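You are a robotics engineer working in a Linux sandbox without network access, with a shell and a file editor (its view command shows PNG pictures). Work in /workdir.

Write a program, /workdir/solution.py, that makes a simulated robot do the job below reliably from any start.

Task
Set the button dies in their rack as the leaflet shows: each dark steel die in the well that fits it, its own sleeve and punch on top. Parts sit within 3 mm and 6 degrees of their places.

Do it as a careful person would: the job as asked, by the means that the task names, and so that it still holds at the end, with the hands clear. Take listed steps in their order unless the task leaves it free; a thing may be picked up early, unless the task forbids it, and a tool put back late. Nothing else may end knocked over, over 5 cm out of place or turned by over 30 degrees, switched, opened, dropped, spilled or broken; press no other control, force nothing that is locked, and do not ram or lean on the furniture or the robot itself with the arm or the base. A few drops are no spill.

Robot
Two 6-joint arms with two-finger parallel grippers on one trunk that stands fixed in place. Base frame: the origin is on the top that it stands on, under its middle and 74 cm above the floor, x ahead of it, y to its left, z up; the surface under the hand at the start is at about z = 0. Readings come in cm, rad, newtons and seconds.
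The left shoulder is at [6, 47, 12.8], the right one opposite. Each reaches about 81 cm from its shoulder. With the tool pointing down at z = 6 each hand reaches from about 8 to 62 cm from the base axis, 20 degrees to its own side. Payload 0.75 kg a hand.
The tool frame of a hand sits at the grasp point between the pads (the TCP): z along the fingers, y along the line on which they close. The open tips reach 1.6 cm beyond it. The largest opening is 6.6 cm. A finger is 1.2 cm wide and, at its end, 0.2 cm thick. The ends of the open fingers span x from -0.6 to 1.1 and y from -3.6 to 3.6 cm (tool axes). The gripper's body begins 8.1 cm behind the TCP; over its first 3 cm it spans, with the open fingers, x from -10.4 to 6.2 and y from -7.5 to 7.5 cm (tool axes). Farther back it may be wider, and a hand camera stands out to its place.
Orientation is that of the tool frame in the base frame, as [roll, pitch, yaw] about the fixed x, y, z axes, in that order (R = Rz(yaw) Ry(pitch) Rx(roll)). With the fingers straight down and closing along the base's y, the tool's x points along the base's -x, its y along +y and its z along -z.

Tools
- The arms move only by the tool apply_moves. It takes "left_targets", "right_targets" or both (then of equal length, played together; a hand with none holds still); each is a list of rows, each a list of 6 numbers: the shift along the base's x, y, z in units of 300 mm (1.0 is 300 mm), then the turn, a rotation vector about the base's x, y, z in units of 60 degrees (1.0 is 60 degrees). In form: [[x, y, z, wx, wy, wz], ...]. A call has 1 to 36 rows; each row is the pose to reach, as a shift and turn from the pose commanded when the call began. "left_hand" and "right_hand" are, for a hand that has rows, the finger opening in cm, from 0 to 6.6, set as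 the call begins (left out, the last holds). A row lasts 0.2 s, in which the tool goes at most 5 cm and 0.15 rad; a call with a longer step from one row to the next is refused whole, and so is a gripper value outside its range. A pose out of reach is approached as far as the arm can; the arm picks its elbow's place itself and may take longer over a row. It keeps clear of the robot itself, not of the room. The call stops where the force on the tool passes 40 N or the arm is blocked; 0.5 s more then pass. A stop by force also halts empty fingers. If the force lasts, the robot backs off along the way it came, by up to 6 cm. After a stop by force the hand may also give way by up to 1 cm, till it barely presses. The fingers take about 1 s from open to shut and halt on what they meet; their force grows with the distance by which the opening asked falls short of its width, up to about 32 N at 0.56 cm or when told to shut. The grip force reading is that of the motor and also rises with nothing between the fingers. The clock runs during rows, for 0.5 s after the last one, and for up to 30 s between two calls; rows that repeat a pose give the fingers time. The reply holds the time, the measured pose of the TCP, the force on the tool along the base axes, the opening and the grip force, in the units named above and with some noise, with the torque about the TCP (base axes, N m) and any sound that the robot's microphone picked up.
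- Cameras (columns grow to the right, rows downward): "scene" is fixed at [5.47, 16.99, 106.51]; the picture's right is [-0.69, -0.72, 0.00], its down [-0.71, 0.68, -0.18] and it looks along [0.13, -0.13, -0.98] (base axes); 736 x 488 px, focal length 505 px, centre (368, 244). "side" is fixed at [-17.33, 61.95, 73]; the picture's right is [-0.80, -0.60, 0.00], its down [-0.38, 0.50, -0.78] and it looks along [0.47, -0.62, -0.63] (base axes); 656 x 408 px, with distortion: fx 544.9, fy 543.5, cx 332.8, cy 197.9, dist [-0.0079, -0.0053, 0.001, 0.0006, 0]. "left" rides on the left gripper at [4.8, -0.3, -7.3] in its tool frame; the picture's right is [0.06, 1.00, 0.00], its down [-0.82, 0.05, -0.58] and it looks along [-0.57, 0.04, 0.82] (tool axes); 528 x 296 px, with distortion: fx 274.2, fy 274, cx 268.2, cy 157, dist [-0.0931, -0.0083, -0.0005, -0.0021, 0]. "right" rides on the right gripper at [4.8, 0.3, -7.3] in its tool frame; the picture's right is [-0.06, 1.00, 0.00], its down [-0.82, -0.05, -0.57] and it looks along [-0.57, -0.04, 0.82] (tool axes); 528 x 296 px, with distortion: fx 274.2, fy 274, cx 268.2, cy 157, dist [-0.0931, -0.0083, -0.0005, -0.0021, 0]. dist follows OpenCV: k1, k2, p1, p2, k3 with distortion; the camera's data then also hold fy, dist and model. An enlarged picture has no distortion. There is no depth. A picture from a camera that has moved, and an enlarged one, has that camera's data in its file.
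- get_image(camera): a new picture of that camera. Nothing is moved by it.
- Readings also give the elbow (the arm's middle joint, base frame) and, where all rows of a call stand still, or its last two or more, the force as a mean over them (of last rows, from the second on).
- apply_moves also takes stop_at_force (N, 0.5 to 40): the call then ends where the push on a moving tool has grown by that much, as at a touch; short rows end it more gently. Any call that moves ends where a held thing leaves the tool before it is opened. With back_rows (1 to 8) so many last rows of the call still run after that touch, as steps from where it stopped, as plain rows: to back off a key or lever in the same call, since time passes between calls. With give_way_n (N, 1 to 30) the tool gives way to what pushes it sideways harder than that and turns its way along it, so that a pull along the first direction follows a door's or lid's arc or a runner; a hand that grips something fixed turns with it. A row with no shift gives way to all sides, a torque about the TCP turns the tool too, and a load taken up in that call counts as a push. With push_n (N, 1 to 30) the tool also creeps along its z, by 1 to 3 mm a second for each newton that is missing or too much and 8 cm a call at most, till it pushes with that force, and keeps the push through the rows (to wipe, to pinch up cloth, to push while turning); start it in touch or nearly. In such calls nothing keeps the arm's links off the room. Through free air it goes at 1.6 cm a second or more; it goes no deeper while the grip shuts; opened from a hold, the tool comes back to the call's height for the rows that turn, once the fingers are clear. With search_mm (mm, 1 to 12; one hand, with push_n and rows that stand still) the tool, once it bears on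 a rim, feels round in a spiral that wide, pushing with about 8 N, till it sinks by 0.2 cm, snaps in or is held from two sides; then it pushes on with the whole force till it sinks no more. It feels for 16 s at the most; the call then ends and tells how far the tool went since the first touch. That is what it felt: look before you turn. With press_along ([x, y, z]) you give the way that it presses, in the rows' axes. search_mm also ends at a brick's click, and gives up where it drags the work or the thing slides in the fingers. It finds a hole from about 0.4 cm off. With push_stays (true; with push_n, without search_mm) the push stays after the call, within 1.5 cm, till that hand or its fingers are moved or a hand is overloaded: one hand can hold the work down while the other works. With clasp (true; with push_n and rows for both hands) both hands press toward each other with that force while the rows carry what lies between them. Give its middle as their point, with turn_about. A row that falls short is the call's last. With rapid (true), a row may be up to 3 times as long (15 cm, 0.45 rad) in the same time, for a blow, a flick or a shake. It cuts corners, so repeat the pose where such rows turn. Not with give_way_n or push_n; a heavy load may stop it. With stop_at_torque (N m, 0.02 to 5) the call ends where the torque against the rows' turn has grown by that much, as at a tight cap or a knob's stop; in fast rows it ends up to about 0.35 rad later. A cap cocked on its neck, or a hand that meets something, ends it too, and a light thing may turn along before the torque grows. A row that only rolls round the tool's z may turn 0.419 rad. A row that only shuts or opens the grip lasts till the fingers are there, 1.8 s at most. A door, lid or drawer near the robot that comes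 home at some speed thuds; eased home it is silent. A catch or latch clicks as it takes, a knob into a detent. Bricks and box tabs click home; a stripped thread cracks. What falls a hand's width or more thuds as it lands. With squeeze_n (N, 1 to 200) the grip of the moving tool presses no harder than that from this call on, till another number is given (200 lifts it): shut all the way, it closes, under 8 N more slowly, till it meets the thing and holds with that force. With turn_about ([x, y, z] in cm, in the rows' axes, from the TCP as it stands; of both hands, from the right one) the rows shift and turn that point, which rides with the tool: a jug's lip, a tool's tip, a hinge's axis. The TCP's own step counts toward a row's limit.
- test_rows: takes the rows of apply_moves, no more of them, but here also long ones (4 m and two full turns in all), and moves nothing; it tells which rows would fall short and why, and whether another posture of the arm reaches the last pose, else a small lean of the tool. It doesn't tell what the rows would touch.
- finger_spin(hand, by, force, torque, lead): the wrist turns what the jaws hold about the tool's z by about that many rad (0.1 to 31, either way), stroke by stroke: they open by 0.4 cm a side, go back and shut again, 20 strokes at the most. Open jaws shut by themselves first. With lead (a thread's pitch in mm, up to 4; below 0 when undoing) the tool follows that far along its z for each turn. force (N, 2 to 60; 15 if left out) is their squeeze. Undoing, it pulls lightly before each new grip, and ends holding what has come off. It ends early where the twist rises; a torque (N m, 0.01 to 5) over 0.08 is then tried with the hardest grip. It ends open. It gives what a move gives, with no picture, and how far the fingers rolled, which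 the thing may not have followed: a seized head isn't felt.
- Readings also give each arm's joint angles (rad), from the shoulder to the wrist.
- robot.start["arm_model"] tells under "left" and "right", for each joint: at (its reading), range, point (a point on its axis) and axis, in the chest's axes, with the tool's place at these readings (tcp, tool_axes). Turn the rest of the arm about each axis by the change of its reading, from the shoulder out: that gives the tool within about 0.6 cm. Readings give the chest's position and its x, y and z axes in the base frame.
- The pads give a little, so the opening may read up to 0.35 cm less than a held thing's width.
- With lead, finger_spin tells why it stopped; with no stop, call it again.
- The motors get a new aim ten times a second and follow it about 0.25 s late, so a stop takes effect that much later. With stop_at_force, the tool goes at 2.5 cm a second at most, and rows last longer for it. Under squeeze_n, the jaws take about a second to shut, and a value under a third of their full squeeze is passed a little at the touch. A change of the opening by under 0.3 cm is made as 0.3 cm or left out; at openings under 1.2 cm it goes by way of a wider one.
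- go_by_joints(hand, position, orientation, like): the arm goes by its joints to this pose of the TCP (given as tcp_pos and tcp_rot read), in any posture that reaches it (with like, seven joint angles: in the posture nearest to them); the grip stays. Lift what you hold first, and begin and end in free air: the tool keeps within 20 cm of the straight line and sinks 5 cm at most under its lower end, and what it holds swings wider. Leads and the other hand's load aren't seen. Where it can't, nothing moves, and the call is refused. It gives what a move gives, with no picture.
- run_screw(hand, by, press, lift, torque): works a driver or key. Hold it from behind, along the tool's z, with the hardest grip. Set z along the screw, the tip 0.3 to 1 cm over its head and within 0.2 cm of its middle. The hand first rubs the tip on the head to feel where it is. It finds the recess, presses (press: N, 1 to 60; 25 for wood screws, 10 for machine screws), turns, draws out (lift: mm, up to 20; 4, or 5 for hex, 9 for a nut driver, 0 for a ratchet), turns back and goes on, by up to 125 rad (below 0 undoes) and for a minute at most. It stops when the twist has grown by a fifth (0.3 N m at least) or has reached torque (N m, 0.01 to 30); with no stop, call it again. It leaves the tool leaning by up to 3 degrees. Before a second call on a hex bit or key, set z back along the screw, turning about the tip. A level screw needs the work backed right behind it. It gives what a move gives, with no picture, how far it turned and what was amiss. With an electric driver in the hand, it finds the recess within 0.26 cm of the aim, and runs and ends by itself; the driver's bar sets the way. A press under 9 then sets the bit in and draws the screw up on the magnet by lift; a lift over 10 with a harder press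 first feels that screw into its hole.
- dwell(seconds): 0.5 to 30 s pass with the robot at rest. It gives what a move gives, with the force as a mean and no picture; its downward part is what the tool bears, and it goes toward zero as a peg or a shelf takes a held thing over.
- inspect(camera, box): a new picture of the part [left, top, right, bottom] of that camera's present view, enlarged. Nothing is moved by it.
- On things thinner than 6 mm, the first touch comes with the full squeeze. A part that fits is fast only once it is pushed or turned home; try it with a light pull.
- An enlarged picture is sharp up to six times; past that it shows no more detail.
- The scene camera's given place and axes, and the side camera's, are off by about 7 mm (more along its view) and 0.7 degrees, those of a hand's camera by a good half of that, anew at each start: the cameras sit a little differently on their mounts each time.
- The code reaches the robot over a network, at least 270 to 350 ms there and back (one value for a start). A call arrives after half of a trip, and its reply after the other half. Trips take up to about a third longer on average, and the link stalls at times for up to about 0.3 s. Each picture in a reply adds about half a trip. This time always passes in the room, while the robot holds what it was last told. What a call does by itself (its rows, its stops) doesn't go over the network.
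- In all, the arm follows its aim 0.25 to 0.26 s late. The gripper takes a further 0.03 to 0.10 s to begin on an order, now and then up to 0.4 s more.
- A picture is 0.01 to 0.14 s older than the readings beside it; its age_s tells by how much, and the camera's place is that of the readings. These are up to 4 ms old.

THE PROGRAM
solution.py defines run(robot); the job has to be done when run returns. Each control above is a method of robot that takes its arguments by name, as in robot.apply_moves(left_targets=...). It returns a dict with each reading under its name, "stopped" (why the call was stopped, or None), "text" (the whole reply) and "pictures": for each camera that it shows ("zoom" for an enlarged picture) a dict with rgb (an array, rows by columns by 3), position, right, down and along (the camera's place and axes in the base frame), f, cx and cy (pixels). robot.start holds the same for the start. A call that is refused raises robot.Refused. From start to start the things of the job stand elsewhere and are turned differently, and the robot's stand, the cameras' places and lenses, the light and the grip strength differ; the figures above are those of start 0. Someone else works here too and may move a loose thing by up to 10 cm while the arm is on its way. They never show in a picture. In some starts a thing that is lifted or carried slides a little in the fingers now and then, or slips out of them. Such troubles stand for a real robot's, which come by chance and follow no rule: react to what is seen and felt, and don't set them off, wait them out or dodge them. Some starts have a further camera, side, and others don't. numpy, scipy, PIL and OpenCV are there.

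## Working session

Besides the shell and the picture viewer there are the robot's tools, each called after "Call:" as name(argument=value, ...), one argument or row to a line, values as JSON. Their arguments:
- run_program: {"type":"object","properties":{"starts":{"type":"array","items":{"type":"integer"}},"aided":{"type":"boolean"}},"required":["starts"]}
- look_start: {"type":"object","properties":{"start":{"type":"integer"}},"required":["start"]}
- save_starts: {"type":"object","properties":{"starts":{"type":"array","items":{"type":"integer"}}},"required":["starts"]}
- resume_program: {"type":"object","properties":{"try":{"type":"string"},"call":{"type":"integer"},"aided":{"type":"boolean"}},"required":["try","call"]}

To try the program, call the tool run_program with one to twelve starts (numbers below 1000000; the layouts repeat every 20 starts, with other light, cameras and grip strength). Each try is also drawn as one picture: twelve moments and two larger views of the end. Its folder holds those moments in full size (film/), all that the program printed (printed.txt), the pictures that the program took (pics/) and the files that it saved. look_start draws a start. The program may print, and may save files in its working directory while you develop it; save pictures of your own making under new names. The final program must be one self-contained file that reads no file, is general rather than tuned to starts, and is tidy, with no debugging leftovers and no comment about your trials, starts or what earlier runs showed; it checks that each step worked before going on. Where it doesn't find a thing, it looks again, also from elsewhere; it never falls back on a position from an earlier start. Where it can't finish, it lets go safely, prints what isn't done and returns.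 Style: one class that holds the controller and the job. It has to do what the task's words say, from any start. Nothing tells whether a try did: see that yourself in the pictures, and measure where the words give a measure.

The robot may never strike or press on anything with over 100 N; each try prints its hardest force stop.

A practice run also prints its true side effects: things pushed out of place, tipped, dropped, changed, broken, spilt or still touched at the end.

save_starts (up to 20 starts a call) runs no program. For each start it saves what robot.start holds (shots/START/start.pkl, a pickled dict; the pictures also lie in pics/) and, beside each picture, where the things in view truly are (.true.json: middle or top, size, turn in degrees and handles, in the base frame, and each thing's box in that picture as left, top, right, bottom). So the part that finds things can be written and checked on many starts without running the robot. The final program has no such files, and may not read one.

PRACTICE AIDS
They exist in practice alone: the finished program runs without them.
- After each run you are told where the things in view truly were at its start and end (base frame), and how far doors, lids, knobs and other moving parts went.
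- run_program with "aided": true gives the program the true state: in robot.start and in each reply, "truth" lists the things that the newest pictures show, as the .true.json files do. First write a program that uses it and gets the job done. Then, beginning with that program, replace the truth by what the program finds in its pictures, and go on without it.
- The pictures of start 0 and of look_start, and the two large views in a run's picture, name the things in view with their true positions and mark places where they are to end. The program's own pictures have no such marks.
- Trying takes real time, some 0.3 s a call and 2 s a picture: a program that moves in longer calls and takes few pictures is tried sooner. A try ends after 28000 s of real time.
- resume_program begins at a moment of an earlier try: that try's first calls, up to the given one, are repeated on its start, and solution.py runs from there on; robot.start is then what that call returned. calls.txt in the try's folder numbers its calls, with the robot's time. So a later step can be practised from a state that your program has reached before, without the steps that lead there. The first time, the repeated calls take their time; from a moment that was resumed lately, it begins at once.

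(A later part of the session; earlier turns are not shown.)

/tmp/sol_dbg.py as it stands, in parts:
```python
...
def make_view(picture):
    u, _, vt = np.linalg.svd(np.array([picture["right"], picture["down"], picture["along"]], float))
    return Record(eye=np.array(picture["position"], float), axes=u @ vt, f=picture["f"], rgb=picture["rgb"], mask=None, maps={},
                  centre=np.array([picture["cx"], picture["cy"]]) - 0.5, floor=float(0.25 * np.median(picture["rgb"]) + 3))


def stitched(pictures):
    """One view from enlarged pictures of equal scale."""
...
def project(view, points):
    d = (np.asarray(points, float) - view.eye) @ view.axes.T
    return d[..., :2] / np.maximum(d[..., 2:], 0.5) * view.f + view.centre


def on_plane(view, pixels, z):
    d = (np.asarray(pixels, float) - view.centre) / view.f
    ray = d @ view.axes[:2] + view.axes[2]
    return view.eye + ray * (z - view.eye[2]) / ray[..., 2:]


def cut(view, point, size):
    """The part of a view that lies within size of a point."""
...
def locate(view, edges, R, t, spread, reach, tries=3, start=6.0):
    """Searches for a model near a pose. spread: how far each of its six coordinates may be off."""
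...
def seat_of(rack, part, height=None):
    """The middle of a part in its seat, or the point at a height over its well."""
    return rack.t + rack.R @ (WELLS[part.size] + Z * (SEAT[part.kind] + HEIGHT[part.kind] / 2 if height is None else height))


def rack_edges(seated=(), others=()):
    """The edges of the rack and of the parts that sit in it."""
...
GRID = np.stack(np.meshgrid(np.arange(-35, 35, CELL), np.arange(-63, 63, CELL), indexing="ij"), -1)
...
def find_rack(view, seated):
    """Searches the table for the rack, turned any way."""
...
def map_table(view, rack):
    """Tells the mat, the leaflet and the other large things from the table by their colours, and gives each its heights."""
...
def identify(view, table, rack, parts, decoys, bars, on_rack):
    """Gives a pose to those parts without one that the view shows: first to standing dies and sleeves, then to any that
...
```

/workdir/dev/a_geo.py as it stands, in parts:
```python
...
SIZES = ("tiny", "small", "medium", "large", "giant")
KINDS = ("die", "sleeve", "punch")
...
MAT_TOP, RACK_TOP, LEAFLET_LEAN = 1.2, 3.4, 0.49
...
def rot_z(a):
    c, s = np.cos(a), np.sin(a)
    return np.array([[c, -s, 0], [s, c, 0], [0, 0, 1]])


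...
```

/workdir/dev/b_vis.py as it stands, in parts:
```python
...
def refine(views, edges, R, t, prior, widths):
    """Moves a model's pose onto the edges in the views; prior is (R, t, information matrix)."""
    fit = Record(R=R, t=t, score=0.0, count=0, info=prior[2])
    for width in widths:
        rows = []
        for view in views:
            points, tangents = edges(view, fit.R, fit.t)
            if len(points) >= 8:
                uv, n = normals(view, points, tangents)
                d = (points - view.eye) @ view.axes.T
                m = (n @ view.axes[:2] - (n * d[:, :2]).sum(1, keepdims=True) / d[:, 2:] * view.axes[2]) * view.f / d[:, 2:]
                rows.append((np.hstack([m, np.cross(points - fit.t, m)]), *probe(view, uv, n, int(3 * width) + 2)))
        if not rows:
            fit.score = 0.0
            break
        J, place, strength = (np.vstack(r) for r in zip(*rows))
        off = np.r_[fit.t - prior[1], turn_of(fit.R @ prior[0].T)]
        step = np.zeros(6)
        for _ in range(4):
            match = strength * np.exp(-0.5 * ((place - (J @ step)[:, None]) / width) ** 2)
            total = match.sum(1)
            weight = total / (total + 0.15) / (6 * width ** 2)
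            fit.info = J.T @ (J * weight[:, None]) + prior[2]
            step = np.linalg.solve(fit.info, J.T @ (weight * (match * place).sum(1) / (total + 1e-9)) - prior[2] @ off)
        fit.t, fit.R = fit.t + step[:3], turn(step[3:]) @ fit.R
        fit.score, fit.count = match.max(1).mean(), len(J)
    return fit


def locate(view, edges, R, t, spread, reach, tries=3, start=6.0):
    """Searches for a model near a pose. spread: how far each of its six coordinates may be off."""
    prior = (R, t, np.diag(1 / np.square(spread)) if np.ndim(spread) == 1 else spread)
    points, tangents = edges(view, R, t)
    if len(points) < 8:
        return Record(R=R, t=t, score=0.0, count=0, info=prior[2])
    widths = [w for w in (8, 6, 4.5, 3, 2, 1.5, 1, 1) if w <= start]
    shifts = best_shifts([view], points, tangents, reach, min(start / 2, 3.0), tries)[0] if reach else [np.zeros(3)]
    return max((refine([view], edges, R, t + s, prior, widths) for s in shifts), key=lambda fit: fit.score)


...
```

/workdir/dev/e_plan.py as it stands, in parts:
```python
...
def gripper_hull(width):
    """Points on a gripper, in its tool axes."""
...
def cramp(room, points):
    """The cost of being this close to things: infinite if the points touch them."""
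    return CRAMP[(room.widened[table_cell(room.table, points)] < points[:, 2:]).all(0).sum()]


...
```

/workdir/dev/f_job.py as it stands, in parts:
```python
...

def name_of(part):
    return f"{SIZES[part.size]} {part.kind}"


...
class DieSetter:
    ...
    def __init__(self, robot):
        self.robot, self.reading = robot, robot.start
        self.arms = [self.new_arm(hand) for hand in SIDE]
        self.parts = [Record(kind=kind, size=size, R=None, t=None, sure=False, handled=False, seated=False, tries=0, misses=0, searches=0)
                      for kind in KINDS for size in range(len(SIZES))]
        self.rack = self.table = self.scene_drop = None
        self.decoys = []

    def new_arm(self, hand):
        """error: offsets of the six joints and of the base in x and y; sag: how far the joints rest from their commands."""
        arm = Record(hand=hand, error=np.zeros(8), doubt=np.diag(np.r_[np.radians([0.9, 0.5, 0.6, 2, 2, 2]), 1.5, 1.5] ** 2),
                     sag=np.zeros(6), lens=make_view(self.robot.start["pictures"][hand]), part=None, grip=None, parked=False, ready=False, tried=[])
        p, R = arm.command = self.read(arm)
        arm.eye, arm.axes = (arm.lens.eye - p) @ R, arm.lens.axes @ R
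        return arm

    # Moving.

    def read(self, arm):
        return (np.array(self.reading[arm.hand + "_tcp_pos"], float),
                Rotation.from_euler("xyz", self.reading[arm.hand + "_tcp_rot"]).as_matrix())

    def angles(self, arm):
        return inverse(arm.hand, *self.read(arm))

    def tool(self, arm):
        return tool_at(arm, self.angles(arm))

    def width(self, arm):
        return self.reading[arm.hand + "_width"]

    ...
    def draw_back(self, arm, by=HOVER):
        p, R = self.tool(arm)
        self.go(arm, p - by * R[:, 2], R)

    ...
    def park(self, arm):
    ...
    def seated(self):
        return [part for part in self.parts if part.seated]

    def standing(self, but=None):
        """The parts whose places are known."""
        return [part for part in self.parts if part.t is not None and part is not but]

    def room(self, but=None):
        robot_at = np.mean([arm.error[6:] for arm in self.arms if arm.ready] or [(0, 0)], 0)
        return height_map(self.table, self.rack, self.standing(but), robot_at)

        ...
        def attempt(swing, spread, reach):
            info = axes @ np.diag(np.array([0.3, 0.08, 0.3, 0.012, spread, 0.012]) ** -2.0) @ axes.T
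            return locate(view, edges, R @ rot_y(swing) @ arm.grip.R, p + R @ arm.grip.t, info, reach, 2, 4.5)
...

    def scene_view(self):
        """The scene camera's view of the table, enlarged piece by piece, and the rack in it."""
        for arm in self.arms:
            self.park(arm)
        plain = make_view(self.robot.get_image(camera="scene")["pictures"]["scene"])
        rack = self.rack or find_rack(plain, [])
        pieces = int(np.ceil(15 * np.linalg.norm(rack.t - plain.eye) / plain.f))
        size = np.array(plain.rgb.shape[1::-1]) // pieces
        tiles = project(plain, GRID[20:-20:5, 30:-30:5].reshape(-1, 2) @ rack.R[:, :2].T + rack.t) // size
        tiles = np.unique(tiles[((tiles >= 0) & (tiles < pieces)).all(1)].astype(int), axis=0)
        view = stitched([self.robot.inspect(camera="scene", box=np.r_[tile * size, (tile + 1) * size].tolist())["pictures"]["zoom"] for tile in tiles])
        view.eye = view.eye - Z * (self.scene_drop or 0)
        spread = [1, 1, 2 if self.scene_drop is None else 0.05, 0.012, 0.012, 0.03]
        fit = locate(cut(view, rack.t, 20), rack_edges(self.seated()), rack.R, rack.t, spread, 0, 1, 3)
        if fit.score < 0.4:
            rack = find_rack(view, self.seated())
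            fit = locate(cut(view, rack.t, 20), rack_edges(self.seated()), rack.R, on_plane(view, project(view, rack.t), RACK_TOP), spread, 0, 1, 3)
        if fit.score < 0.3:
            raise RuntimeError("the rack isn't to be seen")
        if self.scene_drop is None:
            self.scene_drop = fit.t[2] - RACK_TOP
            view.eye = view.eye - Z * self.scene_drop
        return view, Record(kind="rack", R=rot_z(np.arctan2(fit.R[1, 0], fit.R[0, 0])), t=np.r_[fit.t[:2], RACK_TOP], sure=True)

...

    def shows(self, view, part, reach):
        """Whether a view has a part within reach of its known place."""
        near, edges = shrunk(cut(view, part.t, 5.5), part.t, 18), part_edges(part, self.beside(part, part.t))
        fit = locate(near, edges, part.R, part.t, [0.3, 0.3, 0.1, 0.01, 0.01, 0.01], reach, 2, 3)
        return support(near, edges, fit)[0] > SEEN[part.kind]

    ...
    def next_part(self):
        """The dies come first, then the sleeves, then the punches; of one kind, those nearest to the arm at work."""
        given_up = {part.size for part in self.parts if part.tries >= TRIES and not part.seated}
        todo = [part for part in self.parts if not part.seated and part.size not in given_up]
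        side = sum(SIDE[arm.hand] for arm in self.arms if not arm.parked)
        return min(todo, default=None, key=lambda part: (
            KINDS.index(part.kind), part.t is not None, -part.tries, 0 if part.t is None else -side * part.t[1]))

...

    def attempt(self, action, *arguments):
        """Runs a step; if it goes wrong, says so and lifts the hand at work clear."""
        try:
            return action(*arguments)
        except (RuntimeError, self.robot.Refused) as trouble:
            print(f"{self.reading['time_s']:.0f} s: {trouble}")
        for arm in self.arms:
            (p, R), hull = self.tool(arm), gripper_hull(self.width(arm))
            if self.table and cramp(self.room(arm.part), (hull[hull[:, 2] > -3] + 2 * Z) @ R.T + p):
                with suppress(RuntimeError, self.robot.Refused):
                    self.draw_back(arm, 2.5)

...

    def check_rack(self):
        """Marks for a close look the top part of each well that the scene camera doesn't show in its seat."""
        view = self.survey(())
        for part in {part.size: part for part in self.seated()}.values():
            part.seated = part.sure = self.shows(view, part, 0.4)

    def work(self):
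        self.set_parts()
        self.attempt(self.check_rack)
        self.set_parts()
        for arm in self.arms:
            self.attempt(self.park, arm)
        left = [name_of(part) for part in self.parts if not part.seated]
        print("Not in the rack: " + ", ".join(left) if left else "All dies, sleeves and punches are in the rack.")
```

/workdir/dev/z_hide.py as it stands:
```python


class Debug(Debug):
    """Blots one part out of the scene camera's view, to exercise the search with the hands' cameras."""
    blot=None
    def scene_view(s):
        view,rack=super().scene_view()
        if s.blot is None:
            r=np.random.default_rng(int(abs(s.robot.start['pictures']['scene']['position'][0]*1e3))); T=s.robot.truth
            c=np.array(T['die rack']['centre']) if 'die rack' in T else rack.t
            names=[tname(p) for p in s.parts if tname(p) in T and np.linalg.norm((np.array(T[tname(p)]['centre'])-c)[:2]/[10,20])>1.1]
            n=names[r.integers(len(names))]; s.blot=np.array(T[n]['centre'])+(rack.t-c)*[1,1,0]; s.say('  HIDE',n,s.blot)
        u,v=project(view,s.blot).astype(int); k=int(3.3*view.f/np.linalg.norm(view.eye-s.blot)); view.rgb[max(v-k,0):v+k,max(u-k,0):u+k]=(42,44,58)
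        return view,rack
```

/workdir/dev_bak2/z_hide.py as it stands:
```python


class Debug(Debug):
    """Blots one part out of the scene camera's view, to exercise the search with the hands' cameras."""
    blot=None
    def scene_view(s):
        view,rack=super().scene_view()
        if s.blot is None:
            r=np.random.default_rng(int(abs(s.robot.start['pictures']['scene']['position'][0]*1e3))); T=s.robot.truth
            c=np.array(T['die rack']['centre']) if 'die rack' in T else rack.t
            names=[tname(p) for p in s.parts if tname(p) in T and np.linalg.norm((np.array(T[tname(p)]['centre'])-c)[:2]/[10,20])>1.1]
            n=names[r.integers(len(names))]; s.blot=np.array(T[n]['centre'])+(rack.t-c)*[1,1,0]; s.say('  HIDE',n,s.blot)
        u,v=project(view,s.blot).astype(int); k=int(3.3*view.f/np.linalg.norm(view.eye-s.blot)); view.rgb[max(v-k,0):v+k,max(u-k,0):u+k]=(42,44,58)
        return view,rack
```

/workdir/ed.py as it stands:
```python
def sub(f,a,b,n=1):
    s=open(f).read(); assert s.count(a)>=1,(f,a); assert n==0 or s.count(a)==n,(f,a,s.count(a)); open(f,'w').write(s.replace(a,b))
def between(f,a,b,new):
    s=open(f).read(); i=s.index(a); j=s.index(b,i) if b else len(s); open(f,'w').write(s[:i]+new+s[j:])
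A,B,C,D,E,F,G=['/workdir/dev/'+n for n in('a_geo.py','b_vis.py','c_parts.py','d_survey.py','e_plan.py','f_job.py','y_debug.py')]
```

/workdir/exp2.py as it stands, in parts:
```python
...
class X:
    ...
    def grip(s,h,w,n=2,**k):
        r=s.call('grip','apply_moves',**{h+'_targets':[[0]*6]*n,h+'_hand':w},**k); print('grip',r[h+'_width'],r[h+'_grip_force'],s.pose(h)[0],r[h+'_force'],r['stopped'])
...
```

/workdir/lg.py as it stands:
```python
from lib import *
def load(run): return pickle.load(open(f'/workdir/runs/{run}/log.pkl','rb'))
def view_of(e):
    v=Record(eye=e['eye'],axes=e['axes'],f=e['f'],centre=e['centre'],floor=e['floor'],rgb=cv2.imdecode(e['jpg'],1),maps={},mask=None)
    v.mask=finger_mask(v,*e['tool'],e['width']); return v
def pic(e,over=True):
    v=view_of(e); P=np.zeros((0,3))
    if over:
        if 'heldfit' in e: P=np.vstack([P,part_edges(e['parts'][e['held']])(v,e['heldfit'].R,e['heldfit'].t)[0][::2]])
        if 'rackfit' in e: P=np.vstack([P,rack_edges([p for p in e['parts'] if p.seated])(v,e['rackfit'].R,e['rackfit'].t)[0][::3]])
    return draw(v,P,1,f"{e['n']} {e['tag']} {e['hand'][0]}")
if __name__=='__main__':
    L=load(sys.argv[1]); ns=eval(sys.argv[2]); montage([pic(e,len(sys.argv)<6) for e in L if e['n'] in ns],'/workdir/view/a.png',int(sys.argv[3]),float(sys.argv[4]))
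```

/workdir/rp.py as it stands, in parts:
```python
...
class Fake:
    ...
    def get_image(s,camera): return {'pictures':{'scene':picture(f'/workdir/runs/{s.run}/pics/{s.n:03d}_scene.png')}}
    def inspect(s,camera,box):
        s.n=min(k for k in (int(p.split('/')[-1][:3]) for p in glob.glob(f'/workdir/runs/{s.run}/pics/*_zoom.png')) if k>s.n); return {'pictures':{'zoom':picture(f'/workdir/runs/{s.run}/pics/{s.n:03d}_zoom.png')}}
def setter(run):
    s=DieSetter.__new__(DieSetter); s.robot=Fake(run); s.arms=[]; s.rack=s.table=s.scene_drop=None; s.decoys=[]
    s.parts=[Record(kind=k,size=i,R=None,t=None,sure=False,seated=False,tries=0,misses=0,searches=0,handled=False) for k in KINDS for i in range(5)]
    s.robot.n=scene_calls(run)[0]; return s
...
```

```bash
cd /workdir; python3 - <<'E'
from ed import *
sub(B,"fit = Record(R=R, t=t, score=0.0, count=0, info=prior[2])","fit = Record(R=R, t=t, score=0.0)")
sub(B,"return Record(R=R, t=t, score=0.0, count=0, info=prior[2])","return Record(R=R, t=t, score=0.0)")
between(B,"            fit.info = J.T","        fit.t, fit.R = fit.t + step",'''            pull = J.T @ (weight * (match * place).sum(1) / (total + 1e-9))
            step = np.linalg.solve(J.T @ (J * weight[:, None]) + prior[2], pull - prior[2] @ off)
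''')
sub(B,"fit.score, fit.count = match.max(1).mean(), len(J)","fit.score = match.max(1).mean()")
between(F,"    def scene_view(self):","    def shows(",'''    def enlarged(self, plain, rack):
        """The fixed camera's view of the table around the rack, enlarged piece by piece."""
        pieces = int(np.ceil(15 * np.linalg.norm(rack.t - plain.eye) / plain.f))
        size = np.array(plain.rgb.shape[1::-1]) // pieces
        tiles = project(plain, GRID[20:-20:5, 30:-30:5].reshape(-1, 2) @ rack.R[:, :2].T + rack.t) // size
        tiles = np.unique(tiles[((tiles >= 0) & (tiles < pieces)).all(1)].astype(int), axis=0)
        boxes = [np.r_[tile * size, (tile + 1) * size].tolist() for tile in tiles]
        return stitched([self.robot.inspect(camera=self.cameras[0], box=box)["pictures"]["zoom"] for box in boxes])

    def overview(self):
        """A fixed camera's view of the table, and the rack in it. The cameras take turns till one has found the rack."""
        for arm in self.arms:
            self.park(arm)
        if self.rack is None:
            self.cameras.reverse()
        plain = make_view(self.robot.get_image(camera=self.cameras[0])["pictures"][self.cameras[0]])
        rack, edges = self.rack or find_rack(plain, []), rack_edges(self.seated())
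        view = self.enlarged(plain, rack)
        view.eye = view.eye - Z * self.camera_drop
        spread = [1, 1, 0.05 if self.rack else 2, 0.012, 0.012, 0.03]
        fit = locate(cut(view, rack.t, 20), edges, rack.R, rack.t, spread, 0, 1, 3)
        if fit.score < 0.4:
            rack = find_rack(view, self.seated())
            place = on_plane(view, project(view, rack.t), RACK_TOP)
            fit = locate(cut(view, place, 20), edges, rack.R, place, spread, 0, 1, 3)
        if fit.score < 0.3:
            raise RuntimeError("the rack isn't to be seen")
        if self.rack is None:
            self.camera_drop = fit.t[2] - RACK_TOP
            view.eye = view.eye - Z * self.camera_drop
        R = rot_z(np.arctan2(fit.R[1, 0], fit.R[0, 0]))
        return view, Record(kind="rack", R=R, t=np.r_[fit.t[:2], RACK_TOP], sure=True)

    def survey(self, bars=(0.48, 0.36)):
        """Maps the table, checks the places known for loose parts, and looks for the other parts."""
        view, self.rack = self.overview()
        self.table = map_table(view, self.rack)
        for part in self.standing():
            if part.seated:
                part.t = seat_of(self.rack, part)
            elif not self.shows(view, part, 1.0):
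                part.t = None
        dropped = any(part.handled and part.t is None for part in self.parts)
        identify(view, self.table, self.rack, self.parts, self.decoys, bars, dropped)
        return view

''')
between(F,"        self.parts = [Record(kind=kind","    # Moving.",'''        self.parts = [new_part(kind, size) for kind in KINDS for size in range(len(SIZES))]
        self.cameras = [camera for camera in ("side", "scene") if camera in robot.start["pictures"]]
        self.rack, self.table, self.camera_drop, self.decoys = None, None, 0.0, []

    def new_arm(self, hand):
        """error: offsets of the six joints and of the base in x and y; sag: how far joints rest from their commands."""
        doubt = np.diag(np.r_[np.radians([0.9, 0.5, 0.6, 2, 2, 2]), 1.5, 1.5] ** 2)
        arm = Record(hand=hand, error=np.zeros(8), doubt=doubt, sag=np.zeros(6), part=None, grip=None, tried=[],
                     lens=make_view(self.robot.start["pictures"][hand]), parked=False, ready=False)
        p, R = arm.command = self.read(arm)
        arm.eye, arm.axes = (arm.lens.eye - p) @ R, arm.lens.axes @ R
        return arm

''')
sub(F,'''def name_of(part):''','''def new_part(kind, size):
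    """R and t: the pose, if known; sure: that pose has been seen plainly; misses: tries at seating it in one grip."""
    return Record(kind=kind, size=size, R=None, t=None, sure=False, handled=False, seated=False,
                  tries=0, misses=0, searches=0)


def name_of(part):''')
between(F,"    def attempt(self","    def check_rack",'''    def attempt(self, subject, action, *arguments):
        """Runs a step; if it goes wrong, says so and lifts the fingers clear."""
        try:
            return action(*arguments)
        except (RuntimeError, ValueError, cv2.error, self.robot.Refused) as trouble:
            print(f"{self.reading['time_s']:.0f} s, {subject}: {trouble}")
        for arm in self.arms:
            (p, R), hull = self.tool(arm), gripper_hull(self.width(arm))
            if self.table and cramp(self.room(arm.part), (hull[hull[:, 2] > -3] + 2 * Z) @ R.T + p):
                with suppress(RuntimeError, self.robot.Refused):
                    self.draw_back(arm, 2.5)

    def set_parts(self):
        while part := self.next_part():
            part.tries += 1
            self.attempt(name_of(part), self.step, part)
        for arm, release in product(self.arms, (self.put_down, self.set_free)):
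            if arm.part:
                self.attempt(name_of(arm.part), release, arm)

''')
sub(F,"self.attempt(self.check_rack)",'self.attempt("last check", self.check_rack)')
sub(F,"self.attempt(self.park, arm)",'self.attempt(arm.hand + " arm", self.park, arm)')
sub('/workdir/dev/z_hide.py','scene_view','overview',0)
sub('/workdir/rp.py',"s.rack=s.table=s.scene_drop=None;","s.rack=s.table=None; s.camera_drop=0; s.cameras=['scene']; s.scene_view=s.overview;")
open('/workdir/dev/z_side.py','w').write('''

class Debug(Debug):
    def __init__(s,robot):
        super().__init__(robot); s.cameras=['side']
    def survey(s,bars=(0.48,0.36)):
        v=super().survey(bars); pickle.dump(s.table,open('table.pkl','wb')); return v
''')
E
awk 'length>120 {print FILENAME":"FNR": "$0}' dev/[a-g]_*.py | sed 's/dev\///' 
```

```text
a_geo.py:15: # The arm: link lengths, how far each joint lags behind its command through friction, and how far it droops per cm of reach.
a_geo.py:21: ROBOT = [(np.zeros(3), 6, 30)] + [(SHOULDER * [1, s, 0], r, high) for s in (1, -1) for r, high in ((10.5, 1.2), (9.5, 14))]
a_geo.py:90:     lean = np.arctan2(np.hypot(w[0], w[1]), w[2]) - np.arctan2(FOREARM * np.sin(bend), UPPER_ARM + FOREARM * np.cos(bend))
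b_vis.py:5:     return Record(eye=np.array(picture["position"], float), axes=u @ vt, f=picture["f"], rgb=picture["rgb"], mask=None, maps={},
b_vis.py:6:                   centre=np.array([picture["cx"], picture["cy"]]) - 0.5, floor=float(0.25 * np.median(picture["rgb"]) + 3))
b_vis.py:55:     return changed(view, rgb=view.rgb[window], centre=view.centre - [u0, v0], mask=None if view.mask is None else view.mask[window])
b_vis.py:126:     """The shifts across the line of sight, of up to reach, that lay the model best on the edges in versions of one view."""
b_vis.py:153:                 m = (n @ view.axes[:2] - (n * d[:, :2]).sum(1, keepdims=True) / d[:, 2:] * view.axes[2]) * view.f / d[:, 2:]
b_vis.py:235:     guesses = [locate(view, edges, np.eye(3), view.axes[2] * d, prior[2], 1.2) for view in views for d in np.arange(-1.5, 1.6, 0.3)]
b_vis.py:236:     return max((refine(views, edges, fit.R, fit.t, prior, (4.5, 3, 2, 1.5, 1)) for fit in guesses), key=lambda fit: fit.score)
b_vis.py:252:                     + rectangle(-3.83, -2.4, 14.02, 0.02) + rectangle(-4, 4, 14.2, -0.16) + rectangle(-4.28, 4.28, 14.4, -1.5))
c_parts.py:24:         a, b = np.sort(np.clip((np.array([[low - grow], [high + grow]]) - HEIGHT[part.kind] / 2 - points[:, 2]) / rise, 0, 1), 0)
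c_parts.py:25:         first, last, least = (np.linalg.norm(points[:, :2] + ray[:, :2] * s[:, None], axis=1) for s in (a, b, np.clip(closest, a, b)))
c_parts.py:61:     return rack.t + rack.R @ (WELLS[part.size] + Z * (SEAT[part.kind] + HEIGHT[part.kind] / 2 if height is None else height))
c_parts.py:121:     return max((RADIUS[part.size] - inset) * np.sin(tilt_of(R)) - (z - HEIGHT[part.kind] / 2) * R[2, 2] for inset, z in RIMS[part.kind])
d_survey.py:5:                   for tilts in (((0, 1), (np.pi, 1), (0.5, 8), (1.45, 18)), ((0.25, 6), (0.75, 14), (1.05, 16), (1.85, 18), (2.3, 14))))
d_survey.py:58:         guesses += [(score, yaw, on_plane(view, project(view, middle + shift), RACK_TOP)) for shift, score in zip(shifts, scores)]
d_survey.py:72:     near = max((np.abs((points - a) @ unit(b - a)[::-1].dot([[1, 0], [0, -1]])) < 0.25 for a, b in zip(points, np.roll(points, 30, 0))), key=sum)
d_survey.py:79:     """Tells the mat, the leaflet and the other large things from the table by their colours, and gives each its heights."""
d_survey.py:101:     return Record(R=rack.R, t=rack.t, logs=logs, shown=shown, mat=mat, leaflet=leaflet, clutter=clutter, colour=table, mat_hue=mat_hue,
d_survey.py:136:     """What a view shows around a place, fine and rough and each also unshaded; lift is how far things there lie over the floor."""
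d_survey.py:155:         possible = (brass > 0.15 if part.kind == "sleeve" else brass < 0.25) and not behind_leaflet(table, view.eye, fit.t)
d_survey.py:157:         fit.evidence = (fit.score + 0.7 * support(spot.fine[1], edges, fit)[0] - 0.45) * length * (1 + stands(R) * (0.1 + 0.3 * R[2, 2]))
d_survey.py:164:             guesses += [(score + stands(R), R, t + shift) for shift, score in zip(*best_shifts(spot.rough, points, tangents, 2.4, 0.8, 2))]
d_survey.py:169:             fits += [settle(levelled(fit.R), fit.t + by * axis) for axis in view.axes[:2] for by in (-0.6, -0.3, 0.3, 0.6)]
d_survey.py:189:     odd = np.min([np.linalg.norm(features - beside, axis=2), 2 * np.linalg.norm(hue(logs) - table.mat_hue, axis=2) - 0.2,
d_survey.py:190:                   3 * np.linalg.norm(hue(logs) - hue(table.colour), axis=2) + np.maximum((logs - table.colour).mean(2), 0)], 0)
d_survey.py:194:     return [table.t + table.R @ np.r_[GRID[i, j], 2.5 - RACK_TOP] for i, j in sorted(peaks, key=lambda p: -odd[p[0], p[1]])]
d_survey.py:204:         spots = [spot for spot in find_spots(view, table, rack, known) if away(spot, decoys)][:len(parts) - len(known) + 3]
e_plan.py:34:     finger = np.stack([-0.13 - 0.34 * rise + u * (1.01 + 0.54 * rise), width / 2 + v * (0.15 + 0.44 * rise), TIP - rise], 1)
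e_plan.py:53:     bodies = [circle(foot + np.r_[robot_at, high], r)[0] for foot, r, high in ROBOT] + [RACK_EDGES[0] @ rack.R.T + rack.t]
e_plan.py:119:     for slant, shallow in product(np.radians([0, -10, 10, -20, 20, -30, 30] if upright else np.r_[-175:181:5]), (0, 0.45)):
e_plan.py:126:             yield (6 if upright else 2) * abs(slant) + 6 * left_over + 6 * (left_over > 0.8 * safe_tilt(part)) + 6 * shallow, grip
e_plan.py:147:                         if cost + extra < best.cost and (total := cost + extra + cramp(room, sweeps[width] @ R.T + p)) < best.cost:
e_plan.py:155:     free = (cv2.erode(heights, disc(5.6)) >= cv2.dilate(heights, disc(7)) - 0.01) & room.table.open & room.table.shown & (heights < MAT_TOP + 0.1)
e_plan.py:157:     return np.c_[GRID[pick][free[pick]], heights[pick][free[pick]] - RACK_TOP] @ room.table.R.T + room.table.t, 0.4 * near
e_plan.py:194:     """A pose from which a hand's camera sees a point from about so far away, unlike an earlier one if given, or None."""
e_plan.py:241:             poses = [drawn_in(arm, a + s * (b - a) + np.sin(np.pi * s) * (bulge * X + arch * Z), R) for s, R in zip(shares, turns)]
e_plan.py:246:             if ((q > JOINT_LIMITS[0] - 0.15) & (q < JOINT_LIMITS[1] + 0.1)).all() and np.abs(np.diff(q, axis=0)).max() < 0.5:
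f_job.py:72:             trouble = self.reading["stopped"] or (np.linalg.norm(self.read(arm)[0] - arm.command[0]) > 4 and "the arm fell short")
f_job.py:99:         arm.sag = np.where(np.abs(run) > 0.004, 0.3 * sag + 0.7 * (off + LAG * lead), np.clip(sag, off - LAG, off + LAG))
f_job.py:179:         reply = self.robot.inspect(camera=arm.hand, box=np.r_[middle - half, middle + half].round().astype(int).tolist())
f_job.py:264:         """A fixed camera's view of the table, and the rack in it. The cameras take turns till one has found the rack."""
f_job.py:343:             spots = [close_up(view, np.r_[part.t[:2], RACK_TOP + 1.5 + lift], 24, lift) for lift in (-1.2, 0, 1.2, 2.3, 3.6)]
f_job.py:348:             ranking = [(fit_part(spot, self.table, self.rack, rival, others, polish=polish), rival, spot) for _, rival, spot in ranking[:count]]
f_job.py:355:         due = all(other.seated for other in self.parts if other.size == part.size and SEAT[other.kind] < SEAT[part.kind])
```

```bash
cd /workdir && ls && cat mk.sh && wc -l dev/*.py && awk 'length>120 {print FILENAME":"FNR": "length}' dev/[a-g]_*.py | wc -l
```

```text
G.pkl
__pycache__
an1.py
an10.py
an11.py
an12.py
an13.py
an14.py
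an2.py
an3.py
an4.py
an5.py
an6.py
an7.py
an8.py
an9.py
an9b.py
cache
cam.py
dev
dev_bak1
dev_bak2
ed.py
exp2.py
exp_base.py
kin.py
lg.py
lib.py
mk.sh
montage.py
o0.txt
o1.txt
parts_scene.pkl
pics
rackfit.pkl
rp.py
runs
shots
show.py
solution.py
start0
t1.py
t10.py
t11.py
t12.py
t13.py
t14.py
t15.py
t16.py
t17.py
t18.py
t19.py
t2.py
t20.py
t21.py
t22.py
t23.py
t24.py
t25.py
t26.py
t27.py
t28.py
t29.py
t3.py
t30.py
t31.py
t4.py
t5.py
t6.py
t7.py
t8.py
t9.py
v1.py
view
vis0.py
#!/bin/bash
cd /workdir/dev
if [ "$1" = final ]; then cat [a-g]_*.py > ../solution.py; else cat [a-f]_*.py y_debug.py $1 > ../solution.py; fi
python3 -m py_compile ../solution.py && wc -l ../solution.py
  104 dev/a_geo.py
  262 dev/b_vis.py
  121 dev/c_parts.py
  217 dev/d_survey.py
  259 dev/e_plan.py
  561 dev/f_job.py
    4 dev/g_run.py
   65 dev/y_debug.py
   14 dev/z_drop.py
   14 dev/z_hide.py
    7 dev/z_side.py
 1628 total
46
```

```bash
cd /workdir && cat dev/a_geo.py dev/b_vis.py
```

```text
"""Sets five button dies, their sleeves and their punches in the rack. Lengths are in cm."""
from contextlib import suppress
from itertools import product, takewhile
from types import SimpleNamespace as Record

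import cv2
import numpy as np
from scipy.ndimage import median_filter
from scipy.optimize import linear_sum_assignment
from scipy.spatial.transform import Rotation

X, Y, Z = np.eye(3)
SIDE = {"left": 1, "right": -1}

# The arm: link lengths, how far each joint lags behind its command through friction, and how far it droops per cm of reach.
SHOULDER = np.array([6.0, 47.0, 12.8])
UPPER_ARM, ELBOW_SET, FOREARM, WRIST = np.hypot(30, 5.955), np.arctan2(5.955, 30), 30.0, 19.97
LAG, DROOP = np.array([[3.2, 13, 8, 2.5, 4.3, 4], [0, 1, 0, 0, 0, 0]]) / 1000
OPEN, TIP, PAD_X = 6.6, 1.6, 0.35
# The robot's mast, and the plates and columns under its shoulders, as (foot, radius, height).
ROBOT = [(np.zeros(3), 6, 30)] + [(SHOULDER * [1, s, 0], r, high) for s in (1, -1) for r, high in ((10.5, 1.2), (9.5, 14))]

# The set.
SIZES = ("tiny", "small", "medium", "large", "giant")
KINDS = ("die", "sleeve", "punch")
RADIUS = np.array([1.3, 1.55, 1.8, 2.05, 2.3])
HEIGHT = {"die": 3.3, "sleeve": 2.4, "punch": 2.8}
MAT_TOP, RACK_TOP, LEAFLET_LEAN = 1.2, 3.4, 0.49
# Over the rack's top: the foot of a seated part, and the rim that the foot passes on its way there.
SEAT = {"die": -1.2, "sleeve": 1.2, "punch": 2.25}
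RIM = {"die": 0.0, "sleeve": 2.1, "punch": 3.6}
WELLS = np.array([[0.6, y, 0.0] for y in (11.4, 6.75, 1.6, -4.05, -10.2)])


def unit(v):
    return v / np.maximum(np.linalg.norm(v, axis=-1, keepdims=True), 1e-9)


def lattice(*axes):
    return np.stack(np.meshgrid(*axes), -1).reshape(-1, len(axes))


def away(point, places):
    return all(np.linalg.norm((point - place)[:2]) > 2.1 for place in places)


def turn(vector):
    return cv2.Rodrigues(np.asarray(vector, float))[0]


def turn_of(matrix):
    return Rotation.from_matrix(matrix).as_rotvec()


def rot_y(a):
    c, s = np.cos(a), np.sin(a)
    return np.array([[c, 0, s], [0, 1, 0], [-s, 0, c]])


def rot_z(a):
    c, s = np.cos(a), np.sin(a)
    return np.array([[c, -s, 0], [s, c, 0], [0, 0, 1]])


def down(yaw=0.0, tilt=0.0):
    """Tool axes with the fingers down; a positive tilt swings them toward the camera's side."""
    return rot_z(yaw) @ np.diag([-1.0, 1, -1]) @ rot_y(tilt)


def frame_about(axis):
    """Some axes whose z is the given one."""
    x = unit(np.cross(Y if abs(axis[1]) < 0.9 else X, axis))
    return np.column_stack([x, np.cross(axis, x), axis])


def forward(hand, q):
    s = SIDE[hand]
    base = rot_z(-s * q[0])
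    fore = base @ rot_y(q[1] + q[2])
    tool = fore @ rot_z(-s * q[3]) @ rot_y(q[4]) @ rot_z(-s * q[5])
    elbow = SHOULDER * [1, s, 1] + (base @ rot_y(q[1] + ELBOW_SET))[:, 2] * UPPER_ARM
    return elbow + fore[:, 2] * FOREARM + tool[:, 2] * WRIST, tool


def inverse(hand, p, R):
    s = SIDE[hand]
    w = p - R[:, 2] * WRIST - SHOULDER * [1, s, 1]
    heading = np.arctan2(w[1], w[0])
    bend = np.arccos(np.clip((w @ w - UPPER_ARM ** 2 - FOREARM ** 2) / (2 * UPPER_ARM * FOREARM), -1, 1))
    lean = np.arctan2(np.hypot(w[0], w[1]), w[2]) - np.arctan2(FOREARM * np.sin(bend), UPPER_ARM + FOREARM * np.cos(bend))
    M = (rot_z(heading) @ rot_y(lean + bend)).T @ R
    return np.array([-s * heading, lean - ELBOW_SET, bend + ELBOW_SET, -s * np.arctan2(M[1, 2], M[0, 2]),
                     np.arccos(np.clip(M[2, 2], -1, 1)), -s * np.arctan2(M[2, 1], -M[2, 0])])


def outreach(q):
    """How far the wrist stands out from the shoulder."""
    return UPPER_ARM * np.sin(q[1] + ELBOW_SET) + FOREARM * np.sin(q[1] + q[2])


def jacobian(hand, q):
    p, R = forward(hand, q)
    moved = [forward(hand, q + 1e-5 * e) for e in np.eye(6)]
    return np.array([np.r_[p1 - p, turn_of(R1 @ R.T)] for p1, R1 in moved]).T / 1e-5


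def make_view(picture):
    u, _, vt = np.linalg.svd(np.array([picture["right"], picture["down"], picture["along"]], float))
    return Record(eye=np.array(picture["position"], float), axes=u @ vt, f=picture["f"], rgb=picture["rgb"], mask=None, maps={},
                  centre=np.array([picture["cx"], picture["cy"]]) - 0.5, floor=float(0.25 * np.median(picture["rgb"]) + 3))


def stitched(pictures):
    """One view from enlarged pictures of equal scale."""
    h, w = pictures[0]["rgb"].shape[:2]
    centres = np.array([[p["cx"], p["cy"]] for p in pictures])
    corners = np.round(centres.max(0) - centres).astype(int)
    rgb = np.zeros((corners[:, 1].max() + h, corners[:, 0].max() + w, 3), np.uint8)
    for picture, (u, v) in zip(pictures, corners):
        rgb[v:v + h, u:u + w] = picture["rgb"]
    return changed(make_view(pictures[len(pictures) // 2]), rgb=rgb, centre=centres.max(0) - 0.5)


def changed(view, **changes):
    return Record(**{**vars(view), "maps": {}, **changes})


def tones(view):
    if "tones" not in view.maps:
        view.maps["tones"] = cv2.GaussianBlur(np.log(view.rgb.astype(np.float32) + view.floor), (0, 0), 0.7)
    return view.maps["tones"]


def faint(view):
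    """The contrast of an edge that just stands out from the picture's grain."""
    if "faint" not in view.maps:
        img = tones(view)[::3]
        view.maps["faint"] = float(np.clip(3 * np.median(np.linalg.norm(img[:, 2:] - img[:, :-2], axis=2)), 0.05, 0.1))
    return view.maps["faint"]


def project(view, points):
    d = (np.asarray(points, float) - view.eye) @ view.axes.T
    return d[..., :2] / np.maximum(d[..., 2:], 0.5) * view.f + view.centre


def on_plane(view, pixels, z):
    d = (np.asarray(pixels, float) - view.centre) / view.f
    ray = d @ view.axes[:2] + view.axes[2]
    return view.eye + ray * (z - view.eye[2]) / ray[..., 2:]


def cut(view, point, size):
    """The part of a view that lies within size of a point."""
    r = size * view.f / max((point - view.eye) @ view.axes[2], 1)
    limit = np.array(view.rgb.shape[1::-1])
    (u0, v0), (u1, v1) = np.clip(project(view, point) + [[-r], [r]], [[0], [8]], [limit - 8, limit]).astype(int)
    window = np.s_[v0:v1, u0:u1]
    return changed(view, rgb=view.rgb[window], centre=view.centre - [u0, v0], mask=None if view.mask is None else view.mask[window])


def shrunk(view, point, density):
    """The view with no more than so many pixels to the cm at a point."""
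    by = min(1.0, density * np.linalg.norm(point - view.eye) / view.f)
    rgb = cv2.resize(view.rgb, None, fx=by, fy=by, interpolation=cv2.INTER_AREA)
    mask = None if view.mask is None else cv2.resize(view.mask.astype(np.uint8), rgb.shape[1::-1]) > 0
    return changed(view, f=view.f * by, rgb=rgb, centre=(view.centre + 0.5) * by - 0.5, mask=mask)


def aligned(view, seen, true):
    """The view, moved so that a thing which it has in one pose comes to its true one."""
    back = true.R @ seen.R.T
    return changed(view, eye=back @ (view.eye - seen.t) + true.t, axes=view.axes @ back.T)


def unshaded(view):
    """The view with only its colours left, free of shadows and highlights."""
    rgb = view.rgb.astype(np.float32) + view.floor
    return changed(view, rgb=100 * rgb / rgb.mean(2, keepdims=True), floor=0)


def in_sight(view, points):
    """Which points lie inside the picture and not behind the fingers."""
    uv = project(view, points)
    h, w = view.rgb.shape[:2]
    ok = ((uv > 2) & (uv < [w - 3, h - 3])).all(-1) & ((points - view.eye) @ view.axes[2] > 2)
    if view.mask is not None:
        ok[ok] = ~view.mask[uv[ok, 1].astype(int), uv[ok, 0].astype(int)]
    return ok


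def normals(view, points, tangents):
    uv = project(view, points)
    t = unit(project(view, points + 0.01 * tangents) - uv)
    return uv, np.stack([-t[:, 1], t[:, 0]], 1)


def probe(view, uv, n, reach):
    """Places and strengths of the picture's edges on short lines across the expected ones."""
    k = np.arange(-reach - 1.5, reach + 1.51, 0.5)
    grid = (uv[:, None] + k[None, :, None] * n[:, None]).astype(np.float32)
    along = np.stack([n[:, 1], -n[:, 0]], 1)[:, None].astype(np.float32)
    profile = sum(cv2.remap(tones(view), grid + j * along, None, cv2.INTER_LINEAR, borderMode=cv2.BORDER_REPLICATE)
                  for j in (-1.5, 0, 1.5)) / 3
    g = np.linalg.norm(profile[:, 3:] - profile[:, :-3], axis=2)
    a, b, c = g[:, :-2], g[:, 1:-1], g[:, 2:]
    place = k[1:-4] + 0.75 + 0.25 * np.clip((a - c) / np.minimum(a - 2 * b + c, -1e-6), -1, 1)
    return place, np.where((b >= a) & (b > c), b * b / (b * b + faint(view) ** 2), 0)


def edge_maps(view, blur):
    """How near each pixel is to an edge, for eight directions."""
    if blur not in view.maps:
        gx, gy = cv2.Sobel(tones(view), -1, 1, 0) / 4, cv2.Sobel(tones(view), -1, 0, 1) / 4
        xx, xy, yy = (gx * gx).sum(2), (gx * gy).sum(2), (gy * gy).sum(2)
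        maps = []
        for a in np.arange(8) * np.pi / 8:
            c, s = float(np.cos(a)), float(np.sin(a))
            across = xx * c * c + 2 * xy * c * s + yy * s * s
            beside = np.zeros((3, 3), np.uint8)
            beside[[1 + round(s), 1 - round(s)], [1 + round(c), 1 - round(c)]] = 1
            g = np.maximum(5 * across - 4 * (xx + yy), 0) * (across >= cv2.dilate(across, beside))
            g *= view.mask is None or ~view.mask
            maps.append(cv2.GaussianBlur(cv2.dilate(g / (g + (0.6 * faint(view)) ** 2), np.ones((3, 3))), (0, 0), blur))
        view.maps[blur] = np.array(maps) - 0.7 * cv2.GaussianBlur(np.mean(maps, 0), (0, 0), 2 + blur)
    return view.maps[blur]


def best_shifts(views, points, tangents, reach, blur, count):
    """The shifts across the line of sight, of up to reach, that lay the model best on the edges in versions of one view."""
    view, maps = views[0], sum(edge_maps(view, blur) for view in views)
    scale = view.f / np.median((points - view.eye) @ view.axes[2])
    r = int(min(reach * scale, 150)) + 1
    uv, n = normals(view, points, tangents)
    h, w = maps.shape[1:]
    total = np.zeros((2 * r + 1, 2 * r + 1), np.float32)
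    bins = np.round(np.arctan2(n[:, 1], n[:, 0]) / (np.pi / 8)).astype(int) % 8
    for j, (u, v) in zip(bins.tolist(), np.round(uv).astype(int).tolist()):
        v0, v1, u0, u1 = max(v - r, 0), min(v + r + 1, h), max(u - r, 0), min(u + r + 1, w)
        if v1 > v0 and u1 > u0:
            total[v0 - v + r:v1 - v + r, u0 - u + r:u1 - u + r] += maps[j, v0:v1, u0:u1]
    peaks = np.argwhere(total == cv2.dilate(total, np.ones((9, 9))))
    peaks = peaks[np.argsort(-total[peaks[:, 0], peaks[:, 1]])[:count]]
    return (peaks[:, ::-1] - r) @ view.axes[:2] / scale, total[peaks[:, 0], peaks[:, 1]] / len(points)


def refine(views, edges, R, t, prior, widths):
    """Moves a model's pose onto the edges in the views; prior is (R, t, information matrix)."""
    fit = Record(R=R, t=t, score=0.0)
    for width in widths:
        rows = []
        for view in views:
            points, tangents = edges(view, fit.R, fit.t)
            if len(points) >= 8:
                uv, n = normals(view, points, tangents)
                d = (points - view.eye) @ view.axes.T
                m = (n @ view.axes[:2] - (n * d[:, :2]).sum(1, keepdims=True) / d[:, 2:] * view.axes[2]) * view.f / d[:, 2:]
                rows.append((np.hstack([m, np.cross(points - fit.t, m)]), *probe(view, uv, n, int(3 * width) + 2)))
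        if not rows:
            fit.score = 0.0
            break
        J, place, strength = (np.vstack(r) for r in zip(*rows))
        off = np.r_[fit.t - prior[1], turn_of(fit.R @ prior[0].T)]
        step = np.zeros(6)
        for _ in range(4):
            match = strength * np.exp(-0.5 * ((place - (J @ step)[:, None]) / width) ** 2)
            total = match.sum(1)
            weight = total / (total + 0.15) / (6 * width ** 2)
            pull = J.T @ (weight * (match * place).sum(1) / (total + 1e-9))
            step = np.linalg.solve(J.T @ (J * weight[:, None]) + prior[2], pull - prior[2] @ off)
        fit.t, fit.R = fit.t + step[:3], turn(step[3:]) @ fit.R
        fit.score = match.max(1).mean()
    return fit


def locate(view, edges, R, t, spread, reach, tries=3, start=6.0):
    """Searches for a model near a pose. spread: how far each of its six coordinates may be off."""
    prior = (R, t, np.diag(1 / np.square(spread)) if np.ndim(spread) == 1 else spread)
    points, tangents = edges(view, R, t)
    if len(points) < 8:
        return Record(R=R, t=t, score=0.0)
    widths = [w for w in (8, 6, 4.5, 3, 2, 1.5, 1, 1) if w <= start]
    shifts = best_shifts([view], points, tangents, reach, min(start / 2, 3.0), tries)[0] if reach else [np.zeros(3)]
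    return max((refine([view], edges, R, t + s, prior, widths) for s in shifts), key=lambda fit: fit.score)


def support(view, edges, fit):
    """The share and the length of a fitted outline that the picture bears out, counting each picture edge once."""
    points, tangents = edges(view, fit.R, fit.t)
    if len(points) < 8:
        return 0.0, 0.0
    uv, n = normals(view, points, tangents)
    place, strength = probe(view, uv, n, 4)
    scale = view.f / ((fit.t - view.eye) @ view.axes[2])
    apart = uv[:, None] - uv
    across = (apart * n[:, None]).sum(2) ** 2
    weight = 0.35 / np.exp(-across / 4 - ((apart ** 2).sum(2) - across) / (0.2 * scale) ** 2).sum(1)
    return weight @ (strength * np.exp(-0.5 * place ** 2)).max(1) / weight.sum(), weight.sum()


def line(a, b, step):
    a, b = np.array(a, float), np.array(b, float)
    n = max(2, int(np.linalg.norm(b - a) / step))
    return a + (np.arange(n)[:, None] + 0.5) / n * (b - a), np.tile(unit(b - a), (n, 1))


def circle(centre, radius, n=40):
    a = np.arange(n) * 2 * np.pi / n
    return centre + radius * np.stack([np.cos(a), np.sin(a), 0 * a], 1), np.stack([-np.sin(a), np.cos(a), 0 * a], 1)


def rectangle(x0, x1, y, z):
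    corners = [[x0, -y, z], [x0, y, z], [x1, y, z], [x1, -y, z]]
    return [line(corners[k - 1], corners[k], 0.45) for k in range(4)]


def joined(pieces):
    return np.vstack([p[0] for p in pieces]), np.vstack([p[1] for p in pieces])


def finger_edges(width):
    """The outline of the finger ends, in tool axes, as the hand's camera sees it."""
    pieces = []
    for s in (-1, 1):
        y = width / 2
        pieces += [line([0.88, s * y, TIP], [-0.13, s * y, TIP], 0.08),
                   line([-0.13, s * y, TIP], [-1.15, s * (y + 0.273), -1.4], 0.12),
                   line([0.88, s * (y + 0.15), TIP], [1.28, s * (y + 1.03), -0.4], 0.1)]
    return joined(pieces)


def fit_fingers(views):
    """How far the fingers lie from where a hand camera's views, given in tool axes, should have them."""
    def edges(view, R, t):
        points, tangents = finger_edges(view.width)
        seen = in_sight(view, points @ R.T + t)
        return points[seen] @ R.T + t, tangents[seen] @ R.T
    prior = (np.eye(3), np.zeros(3), np.diag(np.repeat([0.4, 0.003], 3) ** -2))
    guesses = [locate(view, edges, np.eye(3), view.axes[2] * d, prior[2], 1.2) for view in views for d in np.arange(-1.5, 1.6, 0.3)]
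    return max((refine(views, edges, fit.R, fit.t, prior, (4.5, 3, 2, 1.5, 1)) for fit in guesses), key=lambda fit: fit.score)


def finger_mask(view, p, R, width):
    mask = np.zeros(view.rgb.shape[:2], np.uint8)
    blade = [[0.88, 0.15, TIP], [0.88, 0, TIP], [-0.13, 0, TIP], [-2.2, 0.55, -4.5], [-3, 3, -4.5], [1.7, 2, -2.6]]
    root = [[-3.2, 0.6, -7], [-2.2, 0.55, -4.5], [1.2, 0.4, -3], [1.2, 4.2, -3], [-3, 5, -7]]
    for s in (-1, 1):
        for corners in (blade, root):
            uv = project(view, ((np.array(corners) + Y * width / 2) * [1, s, 1]) @ R.T + p)
            cv2.fillConvexPoly(mask, cv2.convexHull(np.round(uv).astype(np.int32)), 1)
    return cv2.dilate(mask, np.ones((7, 7))) > 0


RACK_EDGES = joined([circle(w - Z * z, r + extra, 36) for w, r in zip(WELLS, RADIUS)
                     for extra, z in ((0.2, 0), (0.05, 0.19), (0.05, 1.23))]
                    + rectangle(-3.83, -2.4, 14.02, 0.02) + rectangle(-4, 4, 14.2, -0.16) + rectangle(-4.28, 4.28, 14.4, -1.5))


def under_rack_top(points, eye):
    """Which points, in the rack's axes, its wooden block hides from the eye."""
    hidden = np.zeros(len(points), bool)
    for z, extra, edge in ((-0.19, 0.0, 0.1), (0.0, 0.13, -0.25)):
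        q = points + (eye - points) * ((z - points[:, 2]) / (eye[2] - points[:, 2]))[:, None]
        in_well = (np.linalg.norm(q[:, None, :2] - WELLS[:, :2], axis=2) < RADIUS + extra).any(1)
        hidden |= (points[:, 2] < z - 0.02) & (np.abs(q[:, :2]) < [4 + edge, 14.2 + edge]).all(1) & ~in_well
    return hidden
```

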